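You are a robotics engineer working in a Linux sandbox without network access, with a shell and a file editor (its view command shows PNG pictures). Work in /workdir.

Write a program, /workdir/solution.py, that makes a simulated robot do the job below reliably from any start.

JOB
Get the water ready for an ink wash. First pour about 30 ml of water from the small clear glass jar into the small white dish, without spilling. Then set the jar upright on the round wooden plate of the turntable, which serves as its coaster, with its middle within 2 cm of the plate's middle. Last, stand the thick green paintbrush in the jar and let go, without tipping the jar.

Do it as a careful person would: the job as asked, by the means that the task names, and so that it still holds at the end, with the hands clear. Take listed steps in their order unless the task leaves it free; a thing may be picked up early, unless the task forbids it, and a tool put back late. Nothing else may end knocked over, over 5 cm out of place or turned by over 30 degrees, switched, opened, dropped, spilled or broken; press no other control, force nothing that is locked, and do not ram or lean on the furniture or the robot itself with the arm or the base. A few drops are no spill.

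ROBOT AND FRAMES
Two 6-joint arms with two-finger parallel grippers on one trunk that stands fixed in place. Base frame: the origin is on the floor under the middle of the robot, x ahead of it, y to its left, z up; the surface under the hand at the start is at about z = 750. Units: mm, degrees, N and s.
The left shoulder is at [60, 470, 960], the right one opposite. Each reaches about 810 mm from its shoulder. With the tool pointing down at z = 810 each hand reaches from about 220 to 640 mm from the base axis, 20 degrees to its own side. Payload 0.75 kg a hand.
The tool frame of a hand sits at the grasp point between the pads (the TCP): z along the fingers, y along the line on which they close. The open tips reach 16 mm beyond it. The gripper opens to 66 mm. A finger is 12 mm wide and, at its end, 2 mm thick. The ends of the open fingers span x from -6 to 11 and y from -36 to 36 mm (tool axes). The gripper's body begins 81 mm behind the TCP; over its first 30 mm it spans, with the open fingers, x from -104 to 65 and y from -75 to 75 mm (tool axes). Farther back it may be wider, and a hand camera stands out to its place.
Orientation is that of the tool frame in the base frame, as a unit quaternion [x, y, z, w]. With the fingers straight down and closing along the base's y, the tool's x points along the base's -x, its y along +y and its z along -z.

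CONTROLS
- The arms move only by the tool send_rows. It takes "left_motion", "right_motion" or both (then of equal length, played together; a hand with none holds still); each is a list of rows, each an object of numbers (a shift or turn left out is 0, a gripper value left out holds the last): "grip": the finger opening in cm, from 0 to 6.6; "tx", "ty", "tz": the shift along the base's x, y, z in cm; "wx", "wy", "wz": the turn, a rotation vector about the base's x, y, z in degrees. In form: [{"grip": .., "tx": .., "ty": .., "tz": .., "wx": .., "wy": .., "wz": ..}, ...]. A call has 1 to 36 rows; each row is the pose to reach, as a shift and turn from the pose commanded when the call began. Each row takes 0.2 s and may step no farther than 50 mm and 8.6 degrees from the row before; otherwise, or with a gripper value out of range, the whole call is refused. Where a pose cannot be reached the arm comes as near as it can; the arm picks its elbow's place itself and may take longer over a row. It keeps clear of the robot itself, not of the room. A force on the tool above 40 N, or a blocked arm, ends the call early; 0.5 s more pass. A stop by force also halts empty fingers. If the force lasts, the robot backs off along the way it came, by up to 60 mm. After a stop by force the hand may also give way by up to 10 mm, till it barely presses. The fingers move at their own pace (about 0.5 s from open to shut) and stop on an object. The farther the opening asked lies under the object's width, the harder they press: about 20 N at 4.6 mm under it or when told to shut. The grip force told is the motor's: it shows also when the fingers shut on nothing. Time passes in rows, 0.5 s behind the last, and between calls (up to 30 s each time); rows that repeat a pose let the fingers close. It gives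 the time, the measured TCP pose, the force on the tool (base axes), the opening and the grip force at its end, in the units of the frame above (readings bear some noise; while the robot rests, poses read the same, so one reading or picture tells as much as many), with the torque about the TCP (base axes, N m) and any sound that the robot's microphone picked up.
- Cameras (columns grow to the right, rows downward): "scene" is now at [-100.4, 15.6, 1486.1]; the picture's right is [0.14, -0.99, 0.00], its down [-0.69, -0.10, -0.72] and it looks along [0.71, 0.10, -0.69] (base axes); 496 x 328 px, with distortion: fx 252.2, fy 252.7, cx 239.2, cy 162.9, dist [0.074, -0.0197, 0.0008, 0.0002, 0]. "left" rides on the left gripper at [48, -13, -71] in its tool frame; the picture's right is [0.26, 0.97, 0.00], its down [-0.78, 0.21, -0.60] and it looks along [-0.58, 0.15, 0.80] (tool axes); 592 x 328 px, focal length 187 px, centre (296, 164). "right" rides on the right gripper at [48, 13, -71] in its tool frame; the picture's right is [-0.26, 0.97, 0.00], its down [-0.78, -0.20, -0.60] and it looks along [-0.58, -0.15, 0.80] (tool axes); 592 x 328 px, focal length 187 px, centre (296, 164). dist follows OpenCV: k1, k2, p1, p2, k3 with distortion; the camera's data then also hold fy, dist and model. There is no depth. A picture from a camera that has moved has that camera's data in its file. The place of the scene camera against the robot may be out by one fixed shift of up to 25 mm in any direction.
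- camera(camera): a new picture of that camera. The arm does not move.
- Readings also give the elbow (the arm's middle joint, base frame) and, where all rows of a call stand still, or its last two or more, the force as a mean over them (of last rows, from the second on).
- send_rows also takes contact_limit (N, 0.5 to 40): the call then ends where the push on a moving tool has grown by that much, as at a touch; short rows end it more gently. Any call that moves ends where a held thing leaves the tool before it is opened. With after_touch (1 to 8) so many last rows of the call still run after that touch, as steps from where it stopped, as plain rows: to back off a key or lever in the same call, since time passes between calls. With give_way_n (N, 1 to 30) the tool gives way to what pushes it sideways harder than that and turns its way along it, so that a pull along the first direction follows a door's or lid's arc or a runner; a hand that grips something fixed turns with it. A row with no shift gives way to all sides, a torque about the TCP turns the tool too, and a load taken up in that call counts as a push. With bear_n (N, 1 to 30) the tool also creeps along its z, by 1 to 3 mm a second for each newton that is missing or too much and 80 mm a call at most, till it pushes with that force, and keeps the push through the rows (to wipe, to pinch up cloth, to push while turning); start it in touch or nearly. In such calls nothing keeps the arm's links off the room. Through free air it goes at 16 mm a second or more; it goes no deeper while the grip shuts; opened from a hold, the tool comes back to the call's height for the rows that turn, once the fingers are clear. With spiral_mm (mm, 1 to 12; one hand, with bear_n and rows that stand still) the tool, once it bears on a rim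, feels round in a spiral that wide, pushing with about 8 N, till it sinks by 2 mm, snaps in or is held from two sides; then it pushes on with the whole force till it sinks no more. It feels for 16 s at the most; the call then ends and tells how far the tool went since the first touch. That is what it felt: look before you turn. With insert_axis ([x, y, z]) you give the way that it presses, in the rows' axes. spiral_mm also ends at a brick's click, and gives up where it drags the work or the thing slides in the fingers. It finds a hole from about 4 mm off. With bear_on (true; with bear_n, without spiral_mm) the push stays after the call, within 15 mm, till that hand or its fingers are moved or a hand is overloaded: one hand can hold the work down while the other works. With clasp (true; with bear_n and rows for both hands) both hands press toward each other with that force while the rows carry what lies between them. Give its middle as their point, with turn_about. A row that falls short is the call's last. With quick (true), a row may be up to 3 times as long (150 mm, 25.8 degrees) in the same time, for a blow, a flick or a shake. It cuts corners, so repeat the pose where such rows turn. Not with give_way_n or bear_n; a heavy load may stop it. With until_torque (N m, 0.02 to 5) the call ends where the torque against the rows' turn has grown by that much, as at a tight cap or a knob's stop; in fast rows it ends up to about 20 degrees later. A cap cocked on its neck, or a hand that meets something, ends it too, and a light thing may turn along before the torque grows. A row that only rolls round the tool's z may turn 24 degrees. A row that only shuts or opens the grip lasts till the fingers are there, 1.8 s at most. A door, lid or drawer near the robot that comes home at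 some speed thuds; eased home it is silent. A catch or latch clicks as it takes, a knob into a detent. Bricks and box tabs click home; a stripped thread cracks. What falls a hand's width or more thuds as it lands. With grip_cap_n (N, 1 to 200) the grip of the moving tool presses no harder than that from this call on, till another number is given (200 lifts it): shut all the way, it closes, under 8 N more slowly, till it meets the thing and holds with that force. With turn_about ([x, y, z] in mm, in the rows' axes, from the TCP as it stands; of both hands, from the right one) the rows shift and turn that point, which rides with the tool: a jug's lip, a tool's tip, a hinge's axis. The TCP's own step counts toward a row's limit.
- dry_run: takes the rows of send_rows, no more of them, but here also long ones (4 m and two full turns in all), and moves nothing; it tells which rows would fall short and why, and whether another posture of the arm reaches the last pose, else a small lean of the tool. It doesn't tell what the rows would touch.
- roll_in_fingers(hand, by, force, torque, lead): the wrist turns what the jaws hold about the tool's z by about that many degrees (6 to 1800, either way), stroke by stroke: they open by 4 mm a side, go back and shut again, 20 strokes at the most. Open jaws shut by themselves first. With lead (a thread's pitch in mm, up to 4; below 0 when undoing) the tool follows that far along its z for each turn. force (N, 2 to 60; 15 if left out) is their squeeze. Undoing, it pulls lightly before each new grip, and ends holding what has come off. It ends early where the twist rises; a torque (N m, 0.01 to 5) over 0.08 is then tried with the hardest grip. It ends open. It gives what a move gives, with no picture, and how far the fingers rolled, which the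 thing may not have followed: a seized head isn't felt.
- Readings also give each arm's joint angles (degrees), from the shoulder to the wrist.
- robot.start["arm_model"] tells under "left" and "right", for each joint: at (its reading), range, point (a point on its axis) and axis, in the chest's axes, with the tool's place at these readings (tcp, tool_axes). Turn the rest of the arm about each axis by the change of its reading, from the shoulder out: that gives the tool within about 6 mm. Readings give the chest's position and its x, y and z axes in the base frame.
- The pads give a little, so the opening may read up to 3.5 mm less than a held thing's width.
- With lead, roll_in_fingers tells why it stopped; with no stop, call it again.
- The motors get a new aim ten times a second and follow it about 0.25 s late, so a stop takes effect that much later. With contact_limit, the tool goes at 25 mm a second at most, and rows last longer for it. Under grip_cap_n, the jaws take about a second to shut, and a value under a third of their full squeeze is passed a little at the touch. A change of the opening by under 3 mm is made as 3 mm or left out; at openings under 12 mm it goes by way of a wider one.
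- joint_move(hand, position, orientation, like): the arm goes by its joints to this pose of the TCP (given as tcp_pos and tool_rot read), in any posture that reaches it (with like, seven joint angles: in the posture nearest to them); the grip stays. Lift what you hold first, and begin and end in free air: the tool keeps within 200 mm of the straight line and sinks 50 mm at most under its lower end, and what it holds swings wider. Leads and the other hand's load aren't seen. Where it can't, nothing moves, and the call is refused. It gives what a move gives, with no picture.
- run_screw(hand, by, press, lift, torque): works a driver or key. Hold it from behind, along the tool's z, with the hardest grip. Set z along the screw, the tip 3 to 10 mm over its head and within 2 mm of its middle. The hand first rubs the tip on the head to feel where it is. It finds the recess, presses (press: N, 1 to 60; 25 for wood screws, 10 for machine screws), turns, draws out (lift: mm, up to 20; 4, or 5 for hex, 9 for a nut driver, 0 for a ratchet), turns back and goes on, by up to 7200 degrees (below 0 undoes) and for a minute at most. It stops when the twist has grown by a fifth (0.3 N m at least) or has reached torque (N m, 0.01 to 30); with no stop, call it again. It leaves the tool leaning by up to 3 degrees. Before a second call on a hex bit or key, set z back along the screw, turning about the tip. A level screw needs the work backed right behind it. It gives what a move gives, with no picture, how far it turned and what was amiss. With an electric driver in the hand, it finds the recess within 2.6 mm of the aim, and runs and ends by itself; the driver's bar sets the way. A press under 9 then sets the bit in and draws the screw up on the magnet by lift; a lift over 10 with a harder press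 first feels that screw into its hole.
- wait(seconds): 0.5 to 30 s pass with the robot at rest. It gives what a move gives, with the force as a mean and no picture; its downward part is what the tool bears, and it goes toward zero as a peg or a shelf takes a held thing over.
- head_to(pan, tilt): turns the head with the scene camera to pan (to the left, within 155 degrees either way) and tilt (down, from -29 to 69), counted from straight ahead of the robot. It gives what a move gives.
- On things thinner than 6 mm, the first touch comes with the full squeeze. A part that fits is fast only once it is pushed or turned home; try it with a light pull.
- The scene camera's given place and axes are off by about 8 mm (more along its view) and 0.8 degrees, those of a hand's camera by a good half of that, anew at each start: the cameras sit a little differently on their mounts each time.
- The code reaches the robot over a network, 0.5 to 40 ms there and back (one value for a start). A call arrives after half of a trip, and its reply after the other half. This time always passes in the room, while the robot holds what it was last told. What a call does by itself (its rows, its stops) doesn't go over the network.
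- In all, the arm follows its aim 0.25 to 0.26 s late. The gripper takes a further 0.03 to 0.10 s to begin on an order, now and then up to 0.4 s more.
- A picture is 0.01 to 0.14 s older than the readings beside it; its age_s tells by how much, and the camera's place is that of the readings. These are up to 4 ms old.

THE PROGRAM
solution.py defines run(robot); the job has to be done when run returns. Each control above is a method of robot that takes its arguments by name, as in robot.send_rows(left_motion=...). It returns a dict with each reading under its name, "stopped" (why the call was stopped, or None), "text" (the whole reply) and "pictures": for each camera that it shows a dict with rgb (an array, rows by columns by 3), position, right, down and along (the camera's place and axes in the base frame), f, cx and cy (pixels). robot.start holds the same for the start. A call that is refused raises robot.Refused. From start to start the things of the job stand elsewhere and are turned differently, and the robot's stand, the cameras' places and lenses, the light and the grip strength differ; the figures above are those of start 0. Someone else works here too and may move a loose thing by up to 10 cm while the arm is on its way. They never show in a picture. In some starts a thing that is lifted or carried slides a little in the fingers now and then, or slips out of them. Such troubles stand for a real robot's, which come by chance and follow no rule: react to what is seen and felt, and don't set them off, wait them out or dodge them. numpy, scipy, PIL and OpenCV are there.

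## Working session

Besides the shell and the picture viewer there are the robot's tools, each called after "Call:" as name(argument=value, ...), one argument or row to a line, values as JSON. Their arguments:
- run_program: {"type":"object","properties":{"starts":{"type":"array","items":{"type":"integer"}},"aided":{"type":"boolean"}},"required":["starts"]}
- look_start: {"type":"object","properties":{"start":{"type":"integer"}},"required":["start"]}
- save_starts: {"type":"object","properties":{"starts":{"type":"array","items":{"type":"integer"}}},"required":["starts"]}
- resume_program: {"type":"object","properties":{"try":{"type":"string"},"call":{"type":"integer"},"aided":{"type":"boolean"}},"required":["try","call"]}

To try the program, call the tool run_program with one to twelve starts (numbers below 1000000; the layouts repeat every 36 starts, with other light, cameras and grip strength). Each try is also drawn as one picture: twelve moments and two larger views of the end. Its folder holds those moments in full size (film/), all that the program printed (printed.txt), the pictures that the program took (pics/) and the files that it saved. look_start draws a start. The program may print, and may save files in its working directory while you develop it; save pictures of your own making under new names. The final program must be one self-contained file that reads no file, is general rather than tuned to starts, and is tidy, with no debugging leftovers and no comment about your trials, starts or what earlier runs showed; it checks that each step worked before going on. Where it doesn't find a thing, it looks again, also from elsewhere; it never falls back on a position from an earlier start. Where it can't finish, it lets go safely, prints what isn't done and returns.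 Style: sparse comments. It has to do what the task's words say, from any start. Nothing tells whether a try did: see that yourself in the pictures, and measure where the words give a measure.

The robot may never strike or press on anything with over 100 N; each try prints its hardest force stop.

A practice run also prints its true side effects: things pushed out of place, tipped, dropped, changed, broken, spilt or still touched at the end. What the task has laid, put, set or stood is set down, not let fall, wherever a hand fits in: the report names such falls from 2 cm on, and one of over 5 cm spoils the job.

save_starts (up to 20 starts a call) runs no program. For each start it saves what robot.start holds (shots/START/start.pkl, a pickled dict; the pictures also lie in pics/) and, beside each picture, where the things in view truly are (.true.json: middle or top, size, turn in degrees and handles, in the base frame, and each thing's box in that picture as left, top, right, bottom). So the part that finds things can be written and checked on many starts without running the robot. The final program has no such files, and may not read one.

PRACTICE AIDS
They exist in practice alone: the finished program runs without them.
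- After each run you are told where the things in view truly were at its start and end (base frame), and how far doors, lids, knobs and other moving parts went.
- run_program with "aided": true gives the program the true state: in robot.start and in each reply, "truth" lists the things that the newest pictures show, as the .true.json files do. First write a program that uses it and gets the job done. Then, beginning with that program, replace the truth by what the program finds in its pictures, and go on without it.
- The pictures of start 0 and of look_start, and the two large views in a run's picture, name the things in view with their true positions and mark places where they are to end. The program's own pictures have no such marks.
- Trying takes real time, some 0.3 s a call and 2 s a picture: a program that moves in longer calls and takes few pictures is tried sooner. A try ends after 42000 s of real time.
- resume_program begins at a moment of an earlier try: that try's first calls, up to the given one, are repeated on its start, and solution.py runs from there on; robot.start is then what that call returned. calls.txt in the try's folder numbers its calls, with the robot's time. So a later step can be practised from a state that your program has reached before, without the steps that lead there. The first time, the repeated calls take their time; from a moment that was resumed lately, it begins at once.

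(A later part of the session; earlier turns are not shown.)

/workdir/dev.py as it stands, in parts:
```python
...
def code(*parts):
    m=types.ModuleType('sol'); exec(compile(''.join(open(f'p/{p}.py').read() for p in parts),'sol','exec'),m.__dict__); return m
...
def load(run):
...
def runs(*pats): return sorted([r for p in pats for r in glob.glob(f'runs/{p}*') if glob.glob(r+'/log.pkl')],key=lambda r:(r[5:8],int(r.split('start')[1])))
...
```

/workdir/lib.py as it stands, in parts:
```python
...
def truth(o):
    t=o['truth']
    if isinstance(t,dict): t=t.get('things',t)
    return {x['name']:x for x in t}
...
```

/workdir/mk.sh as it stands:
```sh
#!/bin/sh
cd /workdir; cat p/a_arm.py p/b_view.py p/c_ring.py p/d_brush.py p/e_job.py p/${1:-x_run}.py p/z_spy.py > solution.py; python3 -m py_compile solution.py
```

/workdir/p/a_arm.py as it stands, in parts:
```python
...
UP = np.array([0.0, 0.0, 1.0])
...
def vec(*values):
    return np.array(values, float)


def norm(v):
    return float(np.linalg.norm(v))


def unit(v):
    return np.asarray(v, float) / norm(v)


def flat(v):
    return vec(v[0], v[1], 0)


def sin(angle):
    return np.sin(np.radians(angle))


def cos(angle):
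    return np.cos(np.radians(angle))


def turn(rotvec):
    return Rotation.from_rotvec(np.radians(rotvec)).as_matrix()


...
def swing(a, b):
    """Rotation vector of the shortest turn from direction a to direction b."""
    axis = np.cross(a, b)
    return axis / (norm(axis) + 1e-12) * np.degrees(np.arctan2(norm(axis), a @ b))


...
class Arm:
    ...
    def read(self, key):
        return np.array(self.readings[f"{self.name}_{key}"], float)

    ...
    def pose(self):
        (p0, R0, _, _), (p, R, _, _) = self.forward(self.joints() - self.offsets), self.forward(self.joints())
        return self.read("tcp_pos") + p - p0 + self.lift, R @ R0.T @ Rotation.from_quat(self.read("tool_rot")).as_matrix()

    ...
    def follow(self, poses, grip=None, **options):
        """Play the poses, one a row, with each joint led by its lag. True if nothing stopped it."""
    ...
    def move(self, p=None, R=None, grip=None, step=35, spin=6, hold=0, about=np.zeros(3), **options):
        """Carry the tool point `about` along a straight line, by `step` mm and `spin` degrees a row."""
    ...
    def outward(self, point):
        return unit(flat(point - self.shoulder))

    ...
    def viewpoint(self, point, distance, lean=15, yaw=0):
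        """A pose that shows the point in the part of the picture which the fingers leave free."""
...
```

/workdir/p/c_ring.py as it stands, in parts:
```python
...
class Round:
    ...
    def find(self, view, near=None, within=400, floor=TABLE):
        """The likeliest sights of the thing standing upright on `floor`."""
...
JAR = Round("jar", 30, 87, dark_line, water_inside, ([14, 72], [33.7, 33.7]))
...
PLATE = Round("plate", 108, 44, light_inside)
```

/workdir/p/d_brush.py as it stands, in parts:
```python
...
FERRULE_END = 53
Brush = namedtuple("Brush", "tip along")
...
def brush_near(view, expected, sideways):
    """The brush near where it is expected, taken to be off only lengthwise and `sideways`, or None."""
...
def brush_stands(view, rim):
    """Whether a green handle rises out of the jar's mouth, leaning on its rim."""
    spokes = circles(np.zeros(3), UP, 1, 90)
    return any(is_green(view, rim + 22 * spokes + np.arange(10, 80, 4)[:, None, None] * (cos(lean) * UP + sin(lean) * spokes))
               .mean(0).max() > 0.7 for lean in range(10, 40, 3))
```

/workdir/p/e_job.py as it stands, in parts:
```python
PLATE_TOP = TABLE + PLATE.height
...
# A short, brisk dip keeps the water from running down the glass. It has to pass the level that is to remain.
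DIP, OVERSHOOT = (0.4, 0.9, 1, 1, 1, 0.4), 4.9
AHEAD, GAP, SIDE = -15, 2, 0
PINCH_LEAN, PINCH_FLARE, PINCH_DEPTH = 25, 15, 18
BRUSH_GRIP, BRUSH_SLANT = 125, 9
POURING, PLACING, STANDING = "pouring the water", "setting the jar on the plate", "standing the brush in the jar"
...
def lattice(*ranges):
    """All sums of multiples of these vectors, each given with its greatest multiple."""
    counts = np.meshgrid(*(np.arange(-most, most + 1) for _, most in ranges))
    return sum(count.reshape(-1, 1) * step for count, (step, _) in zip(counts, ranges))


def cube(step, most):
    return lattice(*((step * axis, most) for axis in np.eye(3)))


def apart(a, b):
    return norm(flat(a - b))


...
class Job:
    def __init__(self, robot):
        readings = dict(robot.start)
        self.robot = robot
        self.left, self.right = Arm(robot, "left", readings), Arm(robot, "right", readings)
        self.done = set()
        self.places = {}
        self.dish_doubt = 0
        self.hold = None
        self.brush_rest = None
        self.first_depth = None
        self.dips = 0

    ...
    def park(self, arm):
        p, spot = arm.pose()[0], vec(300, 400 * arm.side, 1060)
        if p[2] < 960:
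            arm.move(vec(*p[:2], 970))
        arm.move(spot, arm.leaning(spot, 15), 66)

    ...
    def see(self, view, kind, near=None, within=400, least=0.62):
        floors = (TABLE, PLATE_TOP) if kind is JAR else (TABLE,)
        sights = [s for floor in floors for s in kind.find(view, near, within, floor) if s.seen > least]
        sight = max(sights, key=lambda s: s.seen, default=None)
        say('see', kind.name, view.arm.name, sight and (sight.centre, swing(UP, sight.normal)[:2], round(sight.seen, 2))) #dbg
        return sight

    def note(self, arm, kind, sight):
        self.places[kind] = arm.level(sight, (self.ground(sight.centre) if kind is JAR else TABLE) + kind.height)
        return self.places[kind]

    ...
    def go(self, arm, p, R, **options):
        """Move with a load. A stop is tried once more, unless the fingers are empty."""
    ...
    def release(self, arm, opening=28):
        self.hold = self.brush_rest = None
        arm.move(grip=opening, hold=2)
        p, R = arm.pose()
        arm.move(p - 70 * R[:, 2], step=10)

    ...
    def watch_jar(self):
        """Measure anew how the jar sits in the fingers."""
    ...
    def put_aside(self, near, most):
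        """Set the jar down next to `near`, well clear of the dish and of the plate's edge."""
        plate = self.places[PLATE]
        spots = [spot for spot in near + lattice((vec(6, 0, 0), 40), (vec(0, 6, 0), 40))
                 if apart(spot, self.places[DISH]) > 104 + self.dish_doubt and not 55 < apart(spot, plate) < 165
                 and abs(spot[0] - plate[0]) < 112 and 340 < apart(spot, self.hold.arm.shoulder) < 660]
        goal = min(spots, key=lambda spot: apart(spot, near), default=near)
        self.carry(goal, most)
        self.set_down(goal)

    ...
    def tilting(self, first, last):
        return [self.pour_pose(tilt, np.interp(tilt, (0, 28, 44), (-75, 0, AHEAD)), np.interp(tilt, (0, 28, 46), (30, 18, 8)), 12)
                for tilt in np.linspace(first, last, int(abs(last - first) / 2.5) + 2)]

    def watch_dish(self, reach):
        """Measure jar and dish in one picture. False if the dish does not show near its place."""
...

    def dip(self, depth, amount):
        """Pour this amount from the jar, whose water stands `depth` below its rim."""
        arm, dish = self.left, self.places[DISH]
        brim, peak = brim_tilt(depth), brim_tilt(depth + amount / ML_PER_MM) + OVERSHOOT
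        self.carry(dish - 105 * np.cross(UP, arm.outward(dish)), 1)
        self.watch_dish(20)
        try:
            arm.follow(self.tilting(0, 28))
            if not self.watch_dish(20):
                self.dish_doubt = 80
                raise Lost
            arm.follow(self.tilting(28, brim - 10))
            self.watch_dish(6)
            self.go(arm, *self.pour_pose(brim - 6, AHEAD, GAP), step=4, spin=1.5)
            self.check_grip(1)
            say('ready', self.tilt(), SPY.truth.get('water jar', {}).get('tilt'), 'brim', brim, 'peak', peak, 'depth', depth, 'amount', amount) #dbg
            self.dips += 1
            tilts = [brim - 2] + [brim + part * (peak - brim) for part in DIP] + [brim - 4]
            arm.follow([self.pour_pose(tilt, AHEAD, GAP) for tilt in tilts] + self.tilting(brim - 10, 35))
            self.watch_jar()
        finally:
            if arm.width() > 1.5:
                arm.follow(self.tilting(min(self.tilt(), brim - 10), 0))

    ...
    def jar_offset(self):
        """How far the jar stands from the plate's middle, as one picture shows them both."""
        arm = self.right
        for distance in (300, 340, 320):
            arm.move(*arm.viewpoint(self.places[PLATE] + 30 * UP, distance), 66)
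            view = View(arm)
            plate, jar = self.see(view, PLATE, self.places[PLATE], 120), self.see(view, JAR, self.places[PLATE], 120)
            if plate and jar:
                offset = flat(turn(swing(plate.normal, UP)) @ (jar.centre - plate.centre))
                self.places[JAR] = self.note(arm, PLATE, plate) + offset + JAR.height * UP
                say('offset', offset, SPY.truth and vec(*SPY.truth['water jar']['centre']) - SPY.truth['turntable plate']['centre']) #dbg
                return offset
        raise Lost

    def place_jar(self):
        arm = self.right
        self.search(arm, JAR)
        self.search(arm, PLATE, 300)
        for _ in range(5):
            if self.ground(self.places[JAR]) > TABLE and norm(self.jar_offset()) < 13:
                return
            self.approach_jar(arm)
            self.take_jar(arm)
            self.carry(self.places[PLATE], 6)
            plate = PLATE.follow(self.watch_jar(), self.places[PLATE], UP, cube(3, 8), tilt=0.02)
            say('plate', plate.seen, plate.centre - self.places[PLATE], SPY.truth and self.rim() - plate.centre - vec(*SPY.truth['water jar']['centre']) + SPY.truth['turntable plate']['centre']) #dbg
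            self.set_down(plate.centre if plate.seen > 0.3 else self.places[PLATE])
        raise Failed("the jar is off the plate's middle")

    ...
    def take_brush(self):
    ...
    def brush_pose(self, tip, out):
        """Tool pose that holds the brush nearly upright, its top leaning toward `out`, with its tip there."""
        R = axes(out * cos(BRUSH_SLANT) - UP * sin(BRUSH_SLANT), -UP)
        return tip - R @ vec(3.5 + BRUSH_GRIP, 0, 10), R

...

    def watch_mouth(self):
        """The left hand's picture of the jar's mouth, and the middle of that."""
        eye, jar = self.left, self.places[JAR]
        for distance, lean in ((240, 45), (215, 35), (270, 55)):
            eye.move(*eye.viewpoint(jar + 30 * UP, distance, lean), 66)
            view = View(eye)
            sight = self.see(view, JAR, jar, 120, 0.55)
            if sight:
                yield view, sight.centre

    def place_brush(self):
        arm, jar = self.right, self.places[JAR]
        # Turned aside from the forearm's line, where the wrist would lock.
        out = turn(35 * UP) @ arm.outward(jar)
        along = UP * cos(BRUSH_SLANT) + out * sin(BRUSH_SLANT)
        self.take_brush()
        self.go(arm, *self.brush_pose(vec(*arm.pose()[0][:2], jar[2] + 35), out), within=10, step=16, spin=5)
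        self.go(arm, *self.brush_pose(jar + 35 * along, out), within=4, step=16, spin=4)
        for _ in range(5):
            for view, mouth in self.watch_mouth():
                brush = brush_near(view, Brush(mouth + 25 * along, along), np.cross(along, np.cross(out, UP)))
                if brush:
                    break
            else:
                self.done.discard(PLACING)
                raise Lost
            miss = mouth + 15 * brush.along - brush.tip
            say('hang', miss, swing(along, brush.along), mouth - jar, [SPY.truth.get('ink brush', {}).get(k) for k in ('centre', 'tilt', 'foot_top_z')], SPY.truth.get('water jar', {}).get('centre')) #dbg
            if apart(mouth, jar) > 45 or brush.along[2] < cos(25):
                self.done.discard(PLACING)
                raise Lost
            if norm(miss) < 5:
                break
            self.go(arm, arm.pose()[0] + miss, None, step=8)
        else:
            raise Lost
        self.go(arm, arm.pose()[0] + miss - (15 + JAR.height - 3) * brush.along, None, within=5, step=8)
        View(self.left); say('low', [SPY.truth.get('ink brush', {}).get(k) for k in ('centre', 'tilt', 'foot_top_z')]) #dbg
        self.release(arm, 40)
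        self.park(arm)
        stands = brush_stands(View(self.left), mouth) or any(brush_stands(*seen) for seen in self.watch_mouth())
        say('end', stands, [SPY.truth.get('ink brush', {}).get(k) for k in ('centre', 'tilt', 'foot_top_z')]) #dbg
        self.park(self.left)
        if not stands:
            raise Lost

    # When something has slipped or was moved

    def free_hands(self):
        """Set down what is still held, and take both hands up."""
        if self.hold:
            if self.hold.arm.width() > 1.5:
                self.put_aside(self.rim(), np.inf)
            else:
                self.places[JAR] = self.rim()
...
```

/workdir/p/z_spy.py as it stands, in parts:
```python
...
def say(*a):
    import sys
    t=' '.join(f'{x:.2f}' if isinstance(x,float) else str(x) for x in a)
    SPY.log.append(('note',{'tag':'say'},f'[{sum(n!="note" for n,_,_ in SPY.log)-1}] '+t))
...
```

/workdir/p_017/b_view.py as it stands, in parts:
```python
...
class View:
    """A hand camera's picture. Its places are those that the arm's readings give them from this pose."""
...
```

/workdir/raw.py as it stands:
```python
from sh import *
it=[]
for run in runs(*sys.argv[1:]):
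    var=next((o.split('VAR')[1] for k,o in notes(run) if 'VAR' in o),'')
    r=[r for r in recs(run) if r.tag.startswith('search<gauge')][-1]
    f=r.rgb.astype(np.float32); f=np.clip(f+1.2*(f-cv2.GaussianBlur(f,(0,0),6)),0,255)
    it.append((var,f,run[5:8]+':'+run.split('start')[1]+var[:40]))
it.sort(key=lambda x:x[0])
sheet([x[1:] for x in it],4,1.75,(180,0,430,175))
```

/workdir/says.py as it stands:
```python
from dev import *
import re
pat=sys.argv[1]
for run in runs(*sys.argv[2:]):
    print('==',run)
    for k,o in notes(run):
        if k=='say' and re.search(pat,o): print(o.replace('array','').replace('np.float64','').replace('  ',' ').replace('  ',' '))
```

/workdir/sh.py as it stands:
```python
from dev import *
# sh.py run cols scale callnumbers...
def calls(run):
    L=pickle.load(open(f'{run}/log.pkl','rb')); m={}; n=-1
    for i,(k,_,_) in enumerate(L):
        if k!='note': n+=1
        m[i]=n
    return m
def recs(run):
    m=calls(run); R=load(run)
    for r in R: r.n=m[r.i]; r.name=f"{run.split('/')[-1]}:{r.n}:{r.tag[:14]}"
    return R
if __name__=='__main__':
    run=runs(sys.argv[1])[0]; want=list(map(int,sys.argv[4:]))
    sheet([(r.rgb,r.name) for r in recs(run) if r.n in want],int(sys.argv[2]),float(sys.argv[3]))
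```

```bash
cd /workdir && python3 - <<'E'
s=open('p/e_job.py').read()
a=s.index('    def watch_mouth(self):'); b=s.index('    # When something has slipped')
s=s[:a]+'''    def watch_mouth(self):
        """The left hand's pictures of the jar's mouth from several sides, each with the middle of the mouth."""
        eye, jar = self.left, self.places[JAR]
        for yaw, distance, lean in ((15, 240, 40), (-30, 240, 40), (-5, 215, 35), (-40, 220, 40), (25, 220, 35)):
            eye.move(*eye.viewpoint(jar + 30 * UP, distance, lean, yaw), 66)
            view = View(eye)
            sight = self.see(view, JAR, jar, 120, 0.55)
            if sight and apart(sight.centre, jar) < 50:
                yield view, sight.centre

    def hanging_brush(self, along):
        """The held brush, with its tip counted from the middle of the mouth, from two lines of sight."""
        normals, offsets, heights = [], [], []
        for view, mouth in self.watch_mouth():
            brush = brush_near(view, Brush(mouth + 25 * along, along), unit(np.cross(along, mouth - view.eye)))
            if not brush:
                continue
            ferrule = brush.tip + FERRULE_END * brush.along
            sight_line = unit(ferrule - view.eye)
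            normals.append(unit(np.cross(sight_line, brush.along)))
            heights.append(np.cross(sight_line, normals[-1]))
            offsets.append((normals[-1] @ (ferrule - mouth), heights[-1] @ (ferrule - mouth)))
            say('  line', brush.tip - mouth, swing(along, brush.along)) #dbg
            if norm(np.cross(normals[0], normals[-1])) > sin(20):
                ferrule = np.linalg.lstsq(np.r_[normals, 0.3 * np.array(heights)], np.ravel(offsets * vec(1, 0.3), "F"), rcond=None)[0]
                along = unit(np.linalg.lstsq(np.r_[normals, 0.1 * np.eye(3)], np.r_[np.zeros(len(normals)), along], rcond=None)[0])
                return Brush(ferrule - FERRULE_END * along, along)
        self.done.discard(PLACING)
        raise Lost

    def place_brush(self):
        arm, jar = self.right, self.places[JAR]
        # Turned aside from the forearm's line, where the wrist would lock.
        out = turn(35 * UP) @ arm.outward(jar)
        along = UP * cos(BRUSH_SLANT) + out * sin(BRUSH_SLANT)
        self.take_brush()
        self.go(arm, *self.brush_pose(vec(*arm.pose()[0][:2], jar[2] + 35), out), within=10, step=16, spin=5)
        self.go(arm, *self.brush_pose(jar + 35 * along, out), within=4, step=16, spin=4)
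        for _ in range(4):
            brush = self.hanging_brush(along)
            miss = 15 * brush.along - brush.tip
            say('hang', brush.tip, brush.along * 57.3, 'miss', miss, [SPY.truth.get('ink brush', {}).get(k) for k in ('centre', 'tilt', 'foot_top_z')], SPY.truth.get('water jar', {}).get('centre'), jar) #dbg
            if brush.along[2] < cos(25):
                raise Lost
            self.go(arm, arm.pose()[0] + miss, None, step=8)
            if norm(miss) < 10:
                break
        else:
            raise Lost
        self.go(arm, arm.pose()[0] - (15 + JAR.height - 3) * brush.along, None, within=5, step=8)
        View(self.left); say('low', [SPY.truth.get('ink brush', {}).get(k) for k in ('centre', 'tilt', 'foot_top_z')]) #dbg
        self.release(arm, 40)
        self.park(arm)
        stands = any(brush_stands(view, mouth) for view, mouth in self.watch_mouth())
        say('end', stands, [SPY.truth.get('ink brush', {}).get(k) for k in ('centre', 'tilt', 'foot_top_z')]) #dbg
        self.park(self.left)
        if not stands:
            raise Lost

'''+s[b:]
s=s.replace('''                self.places[JAR] = self.note(arm, PLATE, plate) + offset + JAR.height * UP
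''','''                self.note(arm, PLATE, plate)
''')
s=s.replace('''PLATE.follow(self.watch_jar(), self.places[PLATE], UP, cube(3, 8), tilt=0.02)''','''PLATE.follow(self.watch_jar(), self.places[PLATE], UP, square(2, 12), tilt=0.02)''')
s=s.replace('plate.centre if plate.seen > 0.3 else','plate.centre if plate.seen > 0.3 and abs(plate.centre[2] - PLATE_TOP) < 6 else')
s=s.replace('''def cube(step, most):''','''def square(step, most):
    return lattice(*((step * axis, most) for axis in np.eye(3)[:2]))


def cube(step, most):''')
s=s.replace('near + lattice((vec(6, 0, 0), 40), (vec(0, 6, 0), 40))','near + square(6, 40)')
s=s.replace('DIP, OVERSHOOT = (0.4, 0.9, 1, 1, 1, 0.4), 4.9','DIP, OVERSHOOT = (0.3, 0.45, 0.6, 0.72, 0.83, 0.92, 1, 1, 0.4), 4.55')
s=s.replace('AHEAD, GAP, SIDE = -15, 2, 0','AHEAD, GAP, SIDE = -18, 2, 0')
# the dish is checked while the jar is still high
s=s.replace('''        self.watch_dish(20)
        try:
            arm.follow(self.tilting(0, 28))
            if not self.watch_dish(20):
                self.dish_doubt = 80
                raise Lost
''','''        self.expect_dish()
        try:
            arm.follow(self.tilting(0, 28))
            self.expect_dish()
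''')
s=s.replace('''    def dip(self, depth, amount):''','''    def expect_dish(self):
        if not self.watch_dish(20):
            self.dish_doubt = 80
            raise Lost

    def dip(self, depth, amount):''')
open('p/e_job.py','w').write(s)
E
./mk.sh; python3 says.py '\] dish' 019 | grep -v == | awk '{printf "%s ", $3} NR%3==0{printf "| "}'
```

```text
0.66 0.70 0.54 | 0.97 0.66 0.65 | 0.92 0.62 0.28 | 0.86 0.73 0.50 | 0.96 0.69 0.61 | 0.86 0.62 0.40 | 0.93 0.63 0.36 | 0.87 0.65 0.45 | 0.94 0.65 0.69 | 0.85 0.58 0.26 | 0.93 0.69 0.73 | 0.95 0.65 0.50 | 
```

```bash
cd /workdir && python3 - <<'E'
s=open('p/e_job.py').read()
s=s.replace('''    def place_brush(self):
        arm, jar = self.right, self.places[JAR]
''','''    def brush_in_jar(self):
        stands = any(brush_stands(view, mouth) for view, mouth in self.watch_mouth())
        say('end', stands, [SPY.truth.get('ink brush', {}).get(k) for k in ('centre', 'tilt', 'foot_top_z')]) #dbg
        self.park(self.left)
        return stands

    def place_brush(self):
        if self.brush_lifted and self.brush_in_jar():
            return
        arm, jar = self.right, self.places[JAR]
''')
a=s.index("        stands = any(brush_stands(view, mouth) for view, mouth in self.watch_mouth())",s.index('def place_brush')); b=s.index('    # When something has slipped')
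s=s[:a]+'''        if not self.brush_in_jar():
            raise Lost

'''+s[b:]
s=s.replace('''        self.brush_rest = None
        self.first''','''        self.brush_rest = None
        self.brush_lifted = False
        self.first''')
s=s.replace('''        self.take_brush()
''','''        self.take_brush()
        self.brush_lifted = True
''')
open('p/e_job.py','w').write(s)
E
./mk.sh
```

```text
(no output)
```

Call:
run_program(
  starts=[52,53,54,55,63,69,70,75],
  aided=true,
)

```text
start 52: the program ran to its end; ended at 199 s after 139 calls; force stops 0; side effects: none; picture: runs/020_start52/film.png
truly, at the start (base frame, mm): water jar middle [559.0, 96.0, 794.0], turned 149.0 degrees; mixing dish middle [423.0, 292.0, 765.0], turned -47.0 degrees; turntable top [470.0, -100.0, 795.0], turned -90.0 degrees; ink brush middle [470.0, -250.0, 756.0], turned -90.0 degrees; turntable plate middle [470.0, -100.0, 788.0], turned to -0.0 degrees (shut 0.0, open 360.0)
truly, at the end (base frame, mm): water jar middle [471.0, -100.0, 839.0], turned 111.0 degrees; mixing dish middle [423.0, 292.0, 765.0], turned -47.0 degrees; turntable top [470.0, -100.0, 795.0], turned -95.0 degrees; ink brush middle [475.0, -82.0, 880.0], turned -86.0 degrees
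truly, parts that move: turntable plate turns from 0 (shut) to 360 (open) degrees: -0 at the start, -4.9 to -0 on the way, -4.9 at the end

start 53: the program ran to its end; ended at 435 s after 345 calls; force stops 0; side effects: none; picture: runs/020_start53/film.png
truly, at the start (base frame, mm): water jar middle [377.0, 104.0, 794.0], turned -3.0 degrees; mixing dish middle [487.0, 263.0, 765.0], turned -43.0 degrees; turntable top [470.0, -50.0, 795.0], turned -90.0 degrees; ink brush middle [470.0, -200.0, 756.0], turned -90.0 degrees; turntable plate middle [470.0, -50.0, 788.0], turned to -0.0 degrees (shut 0.0, open 360.0)
truly, at the end (base frame, mm): water jar middle [472.0, -51.0, 839.0], turned -12.0 degrees; mixing dish middle [487.0, 263.0, 765.0], turned -43.0 degrees; turntable top [470.0, -50.0, 795.0], turned -98.0 degrees; ink brush middle [586.0, -168.0, 756.0], turned 108.0 degrees
truly, parts that move: turntable plate turns from 0 (shut) to 360 (open) degrees: -0 at the start, -8.1 to -0 on the way, -8.1 at the end
recover 15 ['pour', 'approach_jar']
recover 31 ['pour', 'approach_jar']
recover 55 ['pour', 'approach_jar']
recover 71 ['pour', 'approach_jar']
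recover 87 ['pour', 'approach_jar']
recover 103 ['pour', 'approach_jar']
recover 119 ['pour', 'approach_jar']
recover 135 ['pour', 'approach_jar']
recover 151 ['pour', 'approach_jar']
recover 167 ['pour', 'approach_jar']
recover 183 ['pour', 'approach_jar']
recover 199 ['pour', 'approach_jar']
   STOP 306 stopped in row 7 (right hand): the held thing left the tool; the commanded pose is now the measured one
recover 306 ['place_brush', 'go']
   STOP 340 stopped in row 11 (right hand): the held thing left the tool; the commanded pose is now the measured one
recover 340 ['place_brush', 'go']
Stopped: things kept slipping or moving.
Not done: standing the brush in the jar.

start 54: the program ran to its end; ended at 191 s after 139 calls; force stops 0; side effects: none; picture: runs/020_start54/film.png
truly, at the start (base frame, mm): water jar middle [519.0, 156.0, 794.0], turned -64.0 degrees; mixing dish middle [534.0, 320.0, 765.0], turned 173.0 degrees; turntable top [520.0, -50.0, 795.0], turned -90.0 degrees; ink brush middle [520.0, -200.0, 756.0], turned -90.0 degrees; turntable plate middle [520.0, -50.0, 788.0], turned to -0.0 degrees (shut 0.0, open 360.0)
truly, at the end (base frame, mm): water jar middle [520.0, -52.0, 839.0], turned -93.0 degrees; mixing dish middle [534.0, 320.0, 765.0], turned 172.0 degrees; turntable top [520.0, -50.0, 795.0], turned -94.0 degrees; ink brush middle [525.0, -34.0, 880.0], turned -44.0 degrees
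truly, parts that move: turntable plate turns from 0 (shut) to 360 (open) degrees: -0 at the start, -4.2 to -0 on the way, -4.2 at the end

start 55: the program ran to its end; ended at 201 s after 149 calls; force stops 0; side effects: none; picture: runs/020_start55/film.png
truly, at the start (base frame, mm): water jar middle [582.0, 249.0, 794.0], turned 117.0 degrees; mixing dish middle [545.0, 396.0, 765.0], turned 152.0 degrees; turntable top [520.0, -50.0, 795.0], turned -90.0 degrees; ink brush middle [520.0, -200.0, 756.0], turned -90.0 degrees; turntable plate middle [520.0, -50.0, 788.0], turned to -0.0 degrees (shut 0.0, open 360.0)
truly, at the end (base frame, mm): water jar middle [520.0, -51.0, 839.0], turned 70.0 degrees; mixing dish middle [545.0, 396.0, 765.0], turned 152.0 degrees; ink brush middle [528.0, -34.0, 880.0], turned -45.0 degrees
truly, parts that move: turntable plate turns from 0 (shut) to 360 (open) degrees: -0 at the start, -0.8 to 0.3 on the way, -0.8 at the end

start 63: the program ran to its end; ended at 188 s after 134 calls; force stops 0; side effects: spilled 5 ml or g; something was spilt; picture: runs/020_start63/film.png
truly, at the start (base frame, mm): water jar middle [338.0, 121.0, 794.0], turned 48.0 degrees; mixing dish middle [494.0, 99.0, 765.0], turned 2.0 degrees; turntable top [420.0, -100.0, 795.0], turned -90.0 degrees; ink brush middle [420.0, -250.0, 756.0], turned -90.0 degrees; turntable plate middle [420.0, -100.0, 788.0], turned to -0.0 degrees (shut 0.0, open 360.0)
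truly, at the end (base frame, mm): water jar middle [428.0, -98.0, 839.0], turned 22.0 degrees; mixing dish middle [494.0, 99.0, 765.0], turned 2.0 degrees; turntable top [420.0, -100.0, 795.0], turned -93.0 degrees; ink brush middle [434.0, -81.0, 880.0], turned -57.0 degrees; turntable plate middle [420.0, -100.0, 788.0], turned to -2.6 degrees (shut 0.0, open 360.0)
truly, parts that move: turntable plate turns from 0 (shut) to 360 (open) degrees: -0 at the start, -3.1 to -0 on the way, -2.6 at the end

start 69: the program ran to its end; ended at 287 s after 203 calls; force stops 1, the hardest at 49 N; side effects: none; picture: runs/020_start69/film.png
truly, at the start (base frame, mm): water jar middle [322.0, 125.0, 794.0], turned 87.0 degrees; mixing dish middle [431.0, 242.0, 765.0], turned -82.0 degrees; turntable top [420.0, -150.0, 795.0], turned -90.0 degrees; ink brush middle [420.0, -300.0, 756.0], turned -90.0 degrees; turntable plate middle [420.0, -150.0, 788.0], turned to -0.0 degrees (shut 0.0, open 360.0)
truly, at the end (base frame, mm): water jar middle [420.0, -148.0, 839.0], turned 59.0 degrees; mixing dish middle [431.0, 242.0, 765.0], turned -82.0 degrees; turntable top [420.0, -150.0, 795.0], turned -85.0 degrees; ink brush middle [428.0, -131.0, 880.0], turned -84.0 degrees; turntable plate middle [420.0, -150.0, 788.0], turned to 5.2 degrees (shut 0.0, open 360.0)
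truly, parts that move: turntable plate turns from 0 (shut) to 360 (open) degrees: -0 at the start, -0 to 5.2 on the way, 5.2 at the end
   STOP 108 stopped in row 1 (right hand): the force on the tool passed its limit at 49 N (the readings are from after the stop); the commanded pose is now the measured one
recover 122 ['place_brush', 'hanging_brush']

start 70: the program ran to its end; ended at 268 s after 201 calls; force stops 0; side effects: none; picture: runs/020_start70/film.png
truly, at the start (base frame, mm): water jar middle [375.0, 97.0, 794.0], turned 66.0 degrees; mixing dish middle [509.0, 245.0, 765.0], turned -88.0 degrees; turntable top [420.0, -150.0, 795.0], turned -90.0 degrees; ink brush middle [420.0, -300.0, 756.0], turned -90.0 degrees; turntable plate middle [420.0, -150.0, 788.0], turned to -0.0 degrees (shut 0.0, open 360.0)
truly, at the end (base frame, mm): water jar middle [421.0, -151.0, 839.0], turned 38.0 degrees; mixing dish middle [509.0, 245.0, 765.0], turned -88.0 degrees; turntable top [420.0, -150.0, 795.0], turned -95.0 degrees; ink brush middle [427.0, -133.0, 880.0], turned 5.0 degrees; turntable plate middle [420.0, -150.0, 788.0], turned to -4.7 degrees (shut 0.0, open 360.0)
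truly, parts that move: turntable plate turns from 0 (shut) to 360 (open) degrees: -0 at the start, -4.7 to -0 on the way, -4.7 at the end
recover 82 ['place_jar', 'take_jar', 'check_grip']
   STOP 142 stopped in row 14 (right hand): the held thing left the tool; the commanded pose is now the measured one
recover 142 ['place_brush', 'go']

start 75: the program ran to its end; ended at 201 s after 145 calls; force stops 0; side effects: none; picture: runs/020_start75/film.png
truly, at the start (base frame, mm): water jar middle [337.0, 164.0, 794.0], turned 26.0 degrees; mixing dish middle [511.0, 272.0, 765.0], turned -147.0 degrees; turntable top [420.0, -50.0, 795.0], turned -90.0 degrees; ink brush middle [420.0, -200.0, 756.0], turned -90.0 degrees; turntable plate middle [420.0, -50.0, 788.0], turned to -0.0 degrees (shut 0.0, open 360.0)
truly, at the end (base frame, mm): water jar middle [419.0, -49.0, 839.0], turned 2.0 degrees; mixing dish middle [511.0, 272.0, 765.0], turned -147.0 degrees; turntable top [420.0, -50.0, 795.0], turned -89.0 degrees; ink brush middle [423.0, -31.0, 880.0], turned -94.0 degrees
truly, parts that move: turntable plate turns from 0 (shut) to 360 (open) degrees: -0 at the start, -0 to 1.7 on the way, 0.8 at the end
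```

```bash
cd /workdir && python3 says.py '.' 020_start53 | cut -c1-160 | sed -n '1,24p'; python3 says.py 'ready|GAUGE|  tilt|\] dish' 020_start63 | cut -c1-160; python3 says.py 'ready|GAUGE' 020 | cut -c1-100 | grep -v == ; python3 says.py 'hang|width|low|end' 020 | cut -c1-220
```

```text
== runs/020_start53
[3] see jar left None
[3] see dish left (([481.3, 255.6, 792.3]), ([-3.2, -1.5]), (1.0))
[3] see plate left (([484.3, -57.3, 811.2]), ([-3.3, -0.4]), (0.63))
[5] see plate left (([468.3, -61. , 803.8]), ([-2.6, 0.6]), (0.97))
[7] see jar left (([381.2, 102.8, 830.7]), ([0.4, 1.7]), (0.66))
[7] see dish left (([481.8, 269.5, 785.5]), ([-0.7, -0.7]), (1.0))
[9] see dish left (([482.5, 268.8, 779.4]), ([-1.1, -0.7]), (1.0))
[11] see jar left (([376.6, 112.1, 840.1]), ([-6.8, -2.5]), (0.73))
[13] see jar left (([375.6, 111.1, 832.5]), ([2.2, 3.2]), (0.83))
[15] see jar left None
[15] RECOVER [' File "solution.py", line 659, in approach_jar', ' raise Lost'] ['attempt', 'work', 'pour', 'approach_jar']
[19] see plate left (([479.4, -45.2, 795.6]), ([-1.8, -1.7]), (0.88))
[21] see plate left (([479.6, -45.2, 795.7]), ([-1.9, -1.9]), (0.96))
[23] see dish left (([484. , 274.4, 786.2]), ([-0.5, -1.1]), (1.0))
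[25] see dish left (([484.1, 271.6, 780.8]), ([-0.6, -0.9]), (1.0))
[27] see jar left (([379.6, 113.6, 842.8]), ([-5.8, -3.1]), (0.67))
[29] see jar left (([378.2, 111.1, 832.1]), ([2.3, 3.1]), (0.82))
[31] see jar left None
[31] RECOVER [' File "solution.py", line 659, in approach_jar', ' raise Lost'] ['attempt', 'work', 'pour', 'approach_jar']
[35] see plate left (([479.2, -43.3, 795.7]), ([-1.3, -1.6]), (0.88))
[37] see plate left (([479.5, -43.5, 796.1]), ([-1.4, -1.6]), (0.98))
[39] see dish left (([485.2, 275.4, 786.5]), ([-0.1, -0.9]), (1.0))
[41] see dish left (([485. , 272.3, 780.3]), ([-0.6, -1. ]), (1.0))
== runs/020_start63
[29] dish 0.90 [ 11.2 -14.4 5.1]
[29] tilt 0.64 0 jar-dish error [-2. 6. -4.7]
[31] dish 0.58 [3.6 1.1 2.4]
[31] tilt 27.46 28 jar-dish error [-2.3 5.1 -2.8]
[33] dish 0.86 [ 4. -1.2 1.3]
[33] tilt 42.34 44 jar-dish error [-5.3 6.9 -3.5]
[34] ready 47.21 49 brim 53.24 peak 63.11 depth 37.88 amount 30
[53] GAUGE 1.00 12.01 28.68
[41] ready 49.07 49 brim 54.76 peak 64.26 depth 40.05 amount 30
[58] GAUGE 1.00 12.06 28.48
[234] ready 46.97 48 brim 53.06 peak 62.97 depth 37.64 amount 30
[251] GAUGE 0.99 11.45 30.86
[38] ready 48.35 47 brim 54.36 peak 63.96 depth 39.47 amount 30
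[57] GAUGE 0.95 12.94 25.09
[38] ready 48.24 48 brim 54.12 peak 63.78 depth 39.12 amount 30
[56] GAUGE 1.00 12.68 26.09
[34] ready 47.21 49 brim 53.24 peak 63.11 depth 37.88 amount 30
[53] GAUGE 1.00 12.01 28.68
[40] ready 47.57 48 brim 53.52 peak 63.32 depth 38.27 amount 30
[57] GAUGE 1.00 12.22 27.83
[37] ready 46.71 48 brim 52.85 peak 62.81 depth 37.35 amount 30
[55] GAUGE 0.99 11.79 29.54
[40] ready 46.25 49 brim 52.43 peak 62.50 depth 36.79 amount 30
[60] GAUGE 0.98 10.80 33.49
== runs/020_start52
[112] width 9.70
[119] hang [-2.2 7.8 40.4] [ 3.6 9.7 56.4] miss [ 3.1 -5.2 -25.7] [[475.0, -75.0, 1018.0], 10, [923.0, 1113.0]] [471.0, -100.0, 839.0] [466.3 -96.7 881.5]
[126] hang [ 2.4 -3.9 16.3] [ 1.7 15.2 55.2] miss [-2. 7.9 -1.9] [[477.0, -81.0, 994.0], 10, [899.0, 1089.0]] [471.0, -100.0, 839.0] [466.3 -96.7 881.5]
[129] low [[470.0, -99.0, 895.0], 10, [800.0, 991.0]]
[135] end True [[475.0, -82.0, 880.0], 31, [794.0, 966.0]]
== runs/020_start53
[305] width 9.50
[320] end False [[495.0, -184.0, 756.0], 92, [744.0, 769.0]]
[339] width 9.50
== runs/020_start54
[113] width 9.20
[120] hang [-0.1 4.2 39.7] [ 0.8 11.4 56.2] miss [ 0.3 -1.2 -25. ] [[521.0, -25.0, 1019.0], 10, [924.0, 1114.0]] [520.0, -52.0, 839.0] [513.2 -40.9 882.5]
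[126] hang [ 3.5 1.8 14.1] [ 0.8 11.8 56.1] miss [-3.2 1.3 0.6] [[523.0, -25.0, 995.0], 11, [900.0, 1090.0]] [520.0, -52.0, 839.0] [513.2 -40.9 882.5]
[129] low [[515.0, -44.0, 899.0], 11, [804.0, 994.0]]
[135] end True [[525.0, -34.0, 880.0], 31, [794.0, 967.0]]
== runs/020_start55
[118] width 9.70
[124] hang [-1.7 -1.7 35.1] [ 1.5 14.2 55.5] miss [ 2.1 5.5 -20.6] [[521.0, -27.0, 1015.0], 11, [919.0, 1110.0]] [520.0, -51.0, 839.0] [530. -55.9 881.1]
[131] hang [-1.7 12.2 10.6] [ 3.3 10.2 56.3] miss [ 2.6 -9.5 4.1] [[524.0, -20.0, 991.0], 11, [896.0, 1086.0]] [520.0, -51.0, 839.0] [530. -55.9 881.1]
[136] hang [-1.7 4.4 14.8] [ 4.5 7.5 56.6] miss [ 2.9 -2.5 0.1] [[526.0, -31.0, 995.0], 11, [900.0, 1090.0]] [520.0, -51.0, 839.0] [530. -55.9 881.1]
[139] low [[519.0, -47.0, 899.0], 11, [804.0, 994.0]]
[145] end True [[528.0, -34.0, 880.0], 31, [794.0, 966.0]]
== runs/020_start63
[110] width 9.80
[116] hang [-7.4 3. 37.7] [ 2.5 8.7 56.6] miss [ 8.1 -0.7 -22.9] [[426.0, -74.0, 1018.0], 11, [923.0, 1113.0]] [428.0, -98.0, 839.0] [432.1 -99.8 881.2]
[121] hang [ 2.3 1.6 14.4] [ 2.6 8.4 56.6] miss [-1.6 0.6 0.4] [[435.0, -75.0, 995.0], 11, [900.0, 1090.0]] [428.0, -98.0, 839.0] [432.1 -99.8 881.2]
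[124] low [[426.0, -91.0, 898.0], 11, [803.0, 993.0]]
[130] end True [[434.0, -81.0, 880.0], 32, [794.0, 966.0]]
== runs/020_start69
[109] width 17.20
[122] RECOVER [' File "solution.py", line 993, in hanging_brush', ' raise Lost'] ['attempt', 'work', 'place_brush', 'hanging_brush']
[157] end False [[420.0, -303.0, 756.0], 92, [744.0, 769.0]]
[175] width 9.60
[181] hang [-1.6 8.9 36.5] [ 3.3 10.2 56.3] miss [ 2.4 -6.2 -21.7] [[424.0, -121.0, 1015.0], 10, [920.0, 1110.0]] [420.0, -148.0, 839.0] [ 411.2 -151.3 881. ]
[187] hang [ 3.6 1.4 14.5] [ 3.1 10.8 56.2] miss [-2.8 1.4 0.2] [[429.0, -127.0, 994.0], 10, [899.0, 1089.0]] [420.0, -148.0, 839.0] [ 411.2 -151.3 881. ]
[193] low [[425.0, -143.0, 901.0], 10, [806.0, 997.0]]
[199] end True [[428.0, -131.0, 880.0], 31, [794.0, 966.0]]
== runs/020_start70
[141] width 9.50
[155] end False [[524.0, -266.0, 756.0], 92, [744.0, 769.0]]
[174] width 9.50
[181] hang [-5. 5.7 27.5] [ 1.8 10.2 56.4] miss [ 5.4 -3.1 -12.8] [[423.0, -127.0, 1006.0], 11, [911.0, 1101.0]] [421.0, -151.0, 839.0] [ 421.5 -159.9 880.8]
[186] hang [-0.1 -0.2 13.1] [ 2.1 11.2 56.1] miss [0.6 3.1 1.6] [[427.0, -131.0, 992.0], 11, [897.0, 1087.0]] [421.0, -151.0, 839.0] [ 421.5 -159.9 880.8]
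[191] low [[423.0, -148.0, 894.0], 10, [799.0, 990.0]]
[197] end True [[427.0, -133.0, 880.0], 31, [794.0, 966.0]]
== runs/020_start75
[116] width 10.10
[123] hang [-6.1 5.1 41.4] [ 1.4 8.9 56.6] miss [ 6.4 -2.8 -26.6] [[419.0, -27.0, 1020.0], 10, [925.0, 1115.0]] [419.0, -49.0, 839.0] [426.7 -51.8 882. ]
[130] hang [0.6 2.8 6.9] [ 1.9 8.3 56.7] miss [-0.1 -0.6 7.9] [[425.0, -30.0, 985.0], 10, [890.0, 1080.0]] [419.0, -49.0, 839.0] [426.7 -51.8 882. ]
[135] low [[421.0, -46.0, 897.0], 10, [801.0, 992.0]]
[141] end True [[423.0, -31.0, 880.0], 32, [795.0, 965.0]]
```

```bash
cd /workdir && rm -f v/a.png && python3 raw.py 020; cp v/a.png v/b.png; rm v/a.png; python3 sh.py 020_start53 3 1 9 11 13 15 29 31
```

```text
(no output)
```

View /workdir/v/a.png

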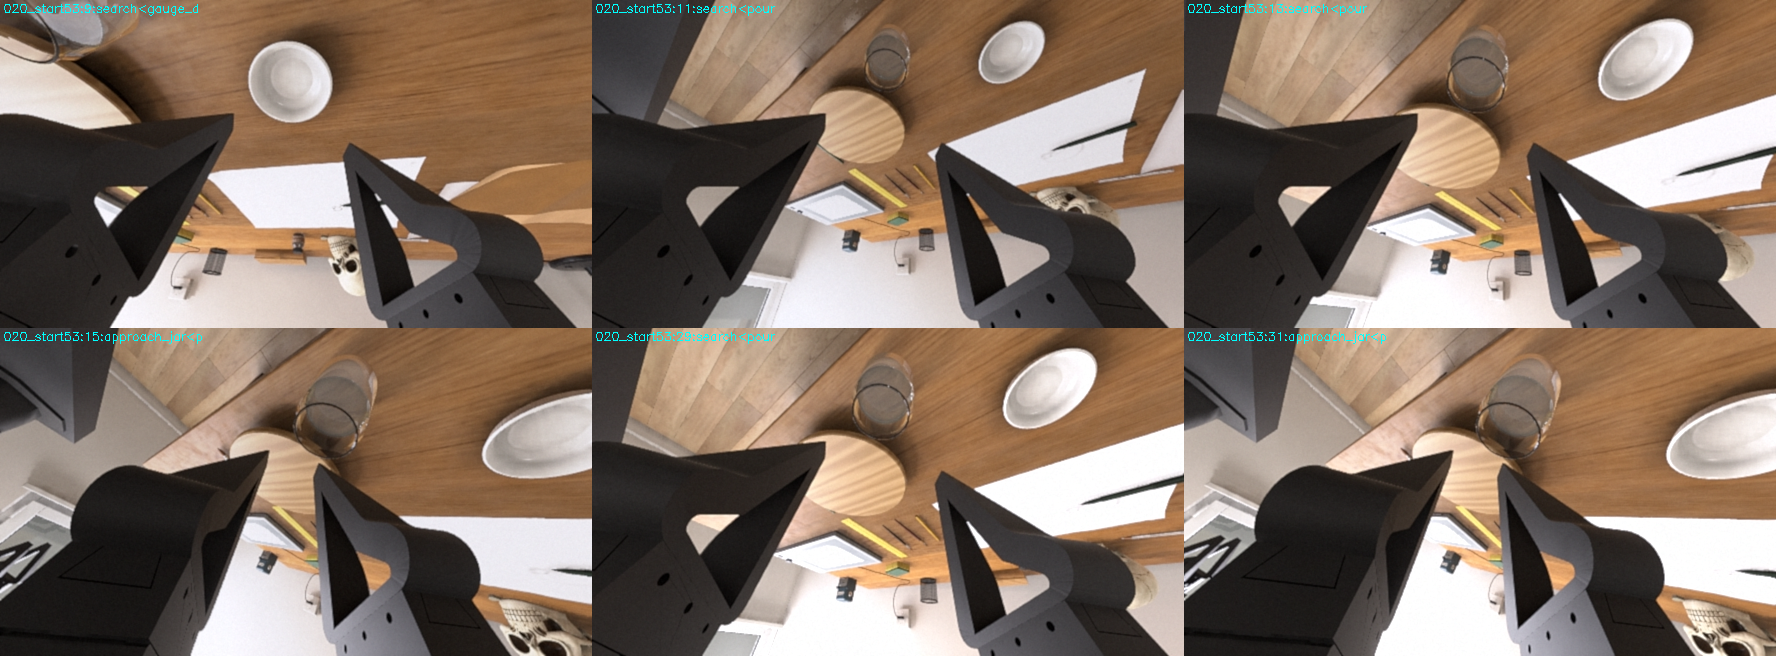

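View /workdir/v/b.png

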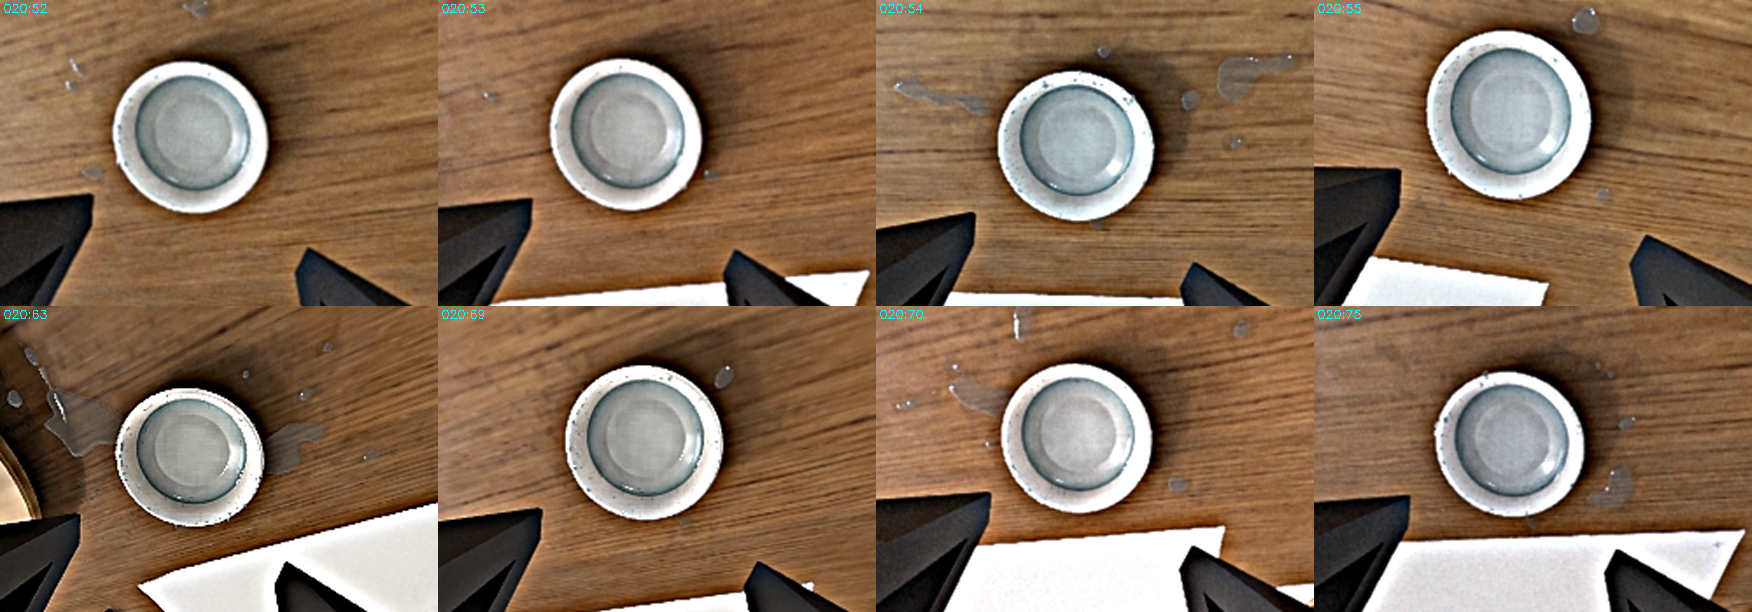

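```bash
cd /workdir && cat > lip.py <<'E'
from sh import *
import re
S=code('a_arm')
for run in runs(*sys.argv[1:]):
    L=pickle.load(open(run+'/log.pkl','rb')); T={}; var=''
    for k,a,o in L:
        if k=='note':
            if 'VAR' in o: var=o.split('VAR')[1][:30]
            if '] ready' in o:
                j=T['water jar']; d=np.array(T['mixing dish']['centre'],float); out=S.unit(S.flat(d-[60,470,0])); l=np.cross(S.UP,out); t=j['tilt']
                lip=np.array(j['centre'])+(44*S.sin(t)+30*S.cos(t))*l+S.UP*(44*S.cos(t)-30*S.sin(t)); e=lip-d-14*S.UP
                print(run[5:],var,'tilt',t,'along %.0f side %.0f h %.0f'%(e@l,e@out,e[2]),'foot',j['foot_top_z'][0],'az %.0f'%np.degrees(np.arctan2(out[1],out[0])))
            continue
        t=o.get('truth') or []; t=t.get('things',t) if isinstance(t,dict) else t
        T.update({x['name']:x for x in t})
E
python3 lip.py 018 019 020
cat > t30.py <<'E'
from sh import *
S=code('a_arm','b_view','c_ring')
run=runs(sys.argv[1])[0]
for r in recs(run):
    if r.n in map(int,sys.argv[2:]):
        v=view(S,r); c=np.array(r.T['water jar']['centre'],float)
        fit=S.JAR.fit; out=[]
        S.JAR.fit=lambda *a,**k:(out.append(fit(*a,**k)),out[-1])[1]
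        S.JAR.find(v,c,120); S.JAR.fit=fit
        print(r.n,[((s.centre-c-[0,0,43]).round().tolist(),S.swing(S.UP,s.normal)[:2].round().tolist(),round(float(s.seen),2)) for s in out])
E
python3 t30.py 020_start53 11 13 15 31 55
```

```text
018_start36  tilt 48 along -16 side 3 h 40 foot 747.0 az -23
018_start37  tilt 47 along -13 side 1 h 43 foot 750.0 az -19
018_start38  tilt 47 along -15 side 1 h 41 foot 753.0 az -22
018_start39  tilt 49 along -15 side 6 h 44 foot 755.0 az -24
019_start40  {'AHEAD': -25} tilt 48 along -26 side -1 h 35 foot 747.0 az -15
019_start41  {'AHEAD': -3} tilt 51 along -5 side -2 h 42 foot 751.0 az -19
019_start42  {'DIP': (0.3, 0.45, 0.6, 0.72 tilt 47 along -13 side 3 h 45 foot 752.0 az -39
019_start43  {'AHEAD': -25} tilt 49 along -26 side -2 h 36 foot 743.0 az -23
019_start44  {'AHEAD': -3} tilt 48 along -1 side 5 h 47 foot 755.0 az -25
019_start45  {'DIP': (0.3, 0.45, 0.6, 0.72 tilt 49 along -15 side -1 h 38 foot 748.0 az -27
019_start46  {'AHEAD': -25} tilt 48 along -23 side -0 h 38 foot 744.0 az -24
019_start47  {'AHEAD': -3} tilt 49 along -3 side -0 h 47 foot 760.0 az -25
019_start48  {'DIP': (0.3, 0.45, 0.6, 0.72 tilt 49 along -16 side 3 h 38 foot 745.0 az -22
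019_start49  {'AHEAD': -25} tilt 49 along -28 side 0 h 36 foot 753.0 az -31
019_start50  {'AHEAD': -3} tilt 48 along -2 side -2 h 48 foot 759.0 az -22
019_start51  {'DIP': (0.3, 0.45, 0.6, 0.72 tilt 49 along -14 side -1 h 38 foot 745.0 az -19
020_start52  tilt 49 along -18 side -2 h 37 foot 755.0 az -26
020_start53  tilt 48 along -17 side -3 h 40 foot 746.0 az -26
020_start54  tilt 47 along -17 side 3 h 41 foot 747.0 az -18
020_start55  tilt 48 along -16 side 0 h 39 foot 744.0 az -9
020_start63  tilt 49 along -20 side 7 h 62 foot 775.0 az -41
020_start69  tilt 48 along -17 side -1 h 37 foot 743.0 az -32
020_start70  tilt 48 along -17 side 5 h 43 foot 751.0 az -27
020_start75  tilt 49 along -19 side 9 h 43 foot 755.0 az -24
11 [([-0.0, 8.0, 3.0], [-7.0, -3.0], 0.72), ([-12.0, 23.0, 8.0], [-1.0, -2.0], 0.49), ([8.0, 2.0, -35.0], [11.0, 6.0], 0.7), ([64.0, -28.0, 28.0], [-5.0, 3.0], 0.4)]
13 [([-1.0, 7.0, -5.0], [2.0, 3.0], 0.82), ([-2.0, 7.0, -4.0], [2.0, 3.0], 0.83), ([-1.0, 7.0, -5.0], [2.0, 3.0], 0.82), ([-16.0, 15.0, 26.0], [10.0, 10.0], 0.5)]
15 [([4.0, 5.0, -2.0], [1.0, 1.0], 0.6), ([4.0, 5.0, -2.0], [1.0, 1.0], 0.6), ([92.0, -87.0, -2.0], [-3.0, 3.0], 0.44), ([-7.0, -48.0, 24.0], [-3.0, 5.0], 0.36)]
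31 [([3.0, 6.0, -3.0], [1.0, 2.0], 0.55), ([3.0, 6.0, -4.0], [3.0, 2.0], 0.54), ([0.0, 9.0, 8.0], [-3.0, -6.0], 0.48), ([88.0, -86.0, -1.0], [-3.0, 3.0], 0.43)]
55 [([3.0, 7.0, -2.0], [2.0, 2.0], 0.54), ([-0.0, 10.0, 9.0], [-4.0, -5.0], 0.52), ([93.0, -89.0, -5.0], [-2.0, 2.0], 0.43), ([95.0, -73.0, -7.0], [-2.0, 1.0], 0.36)]
```

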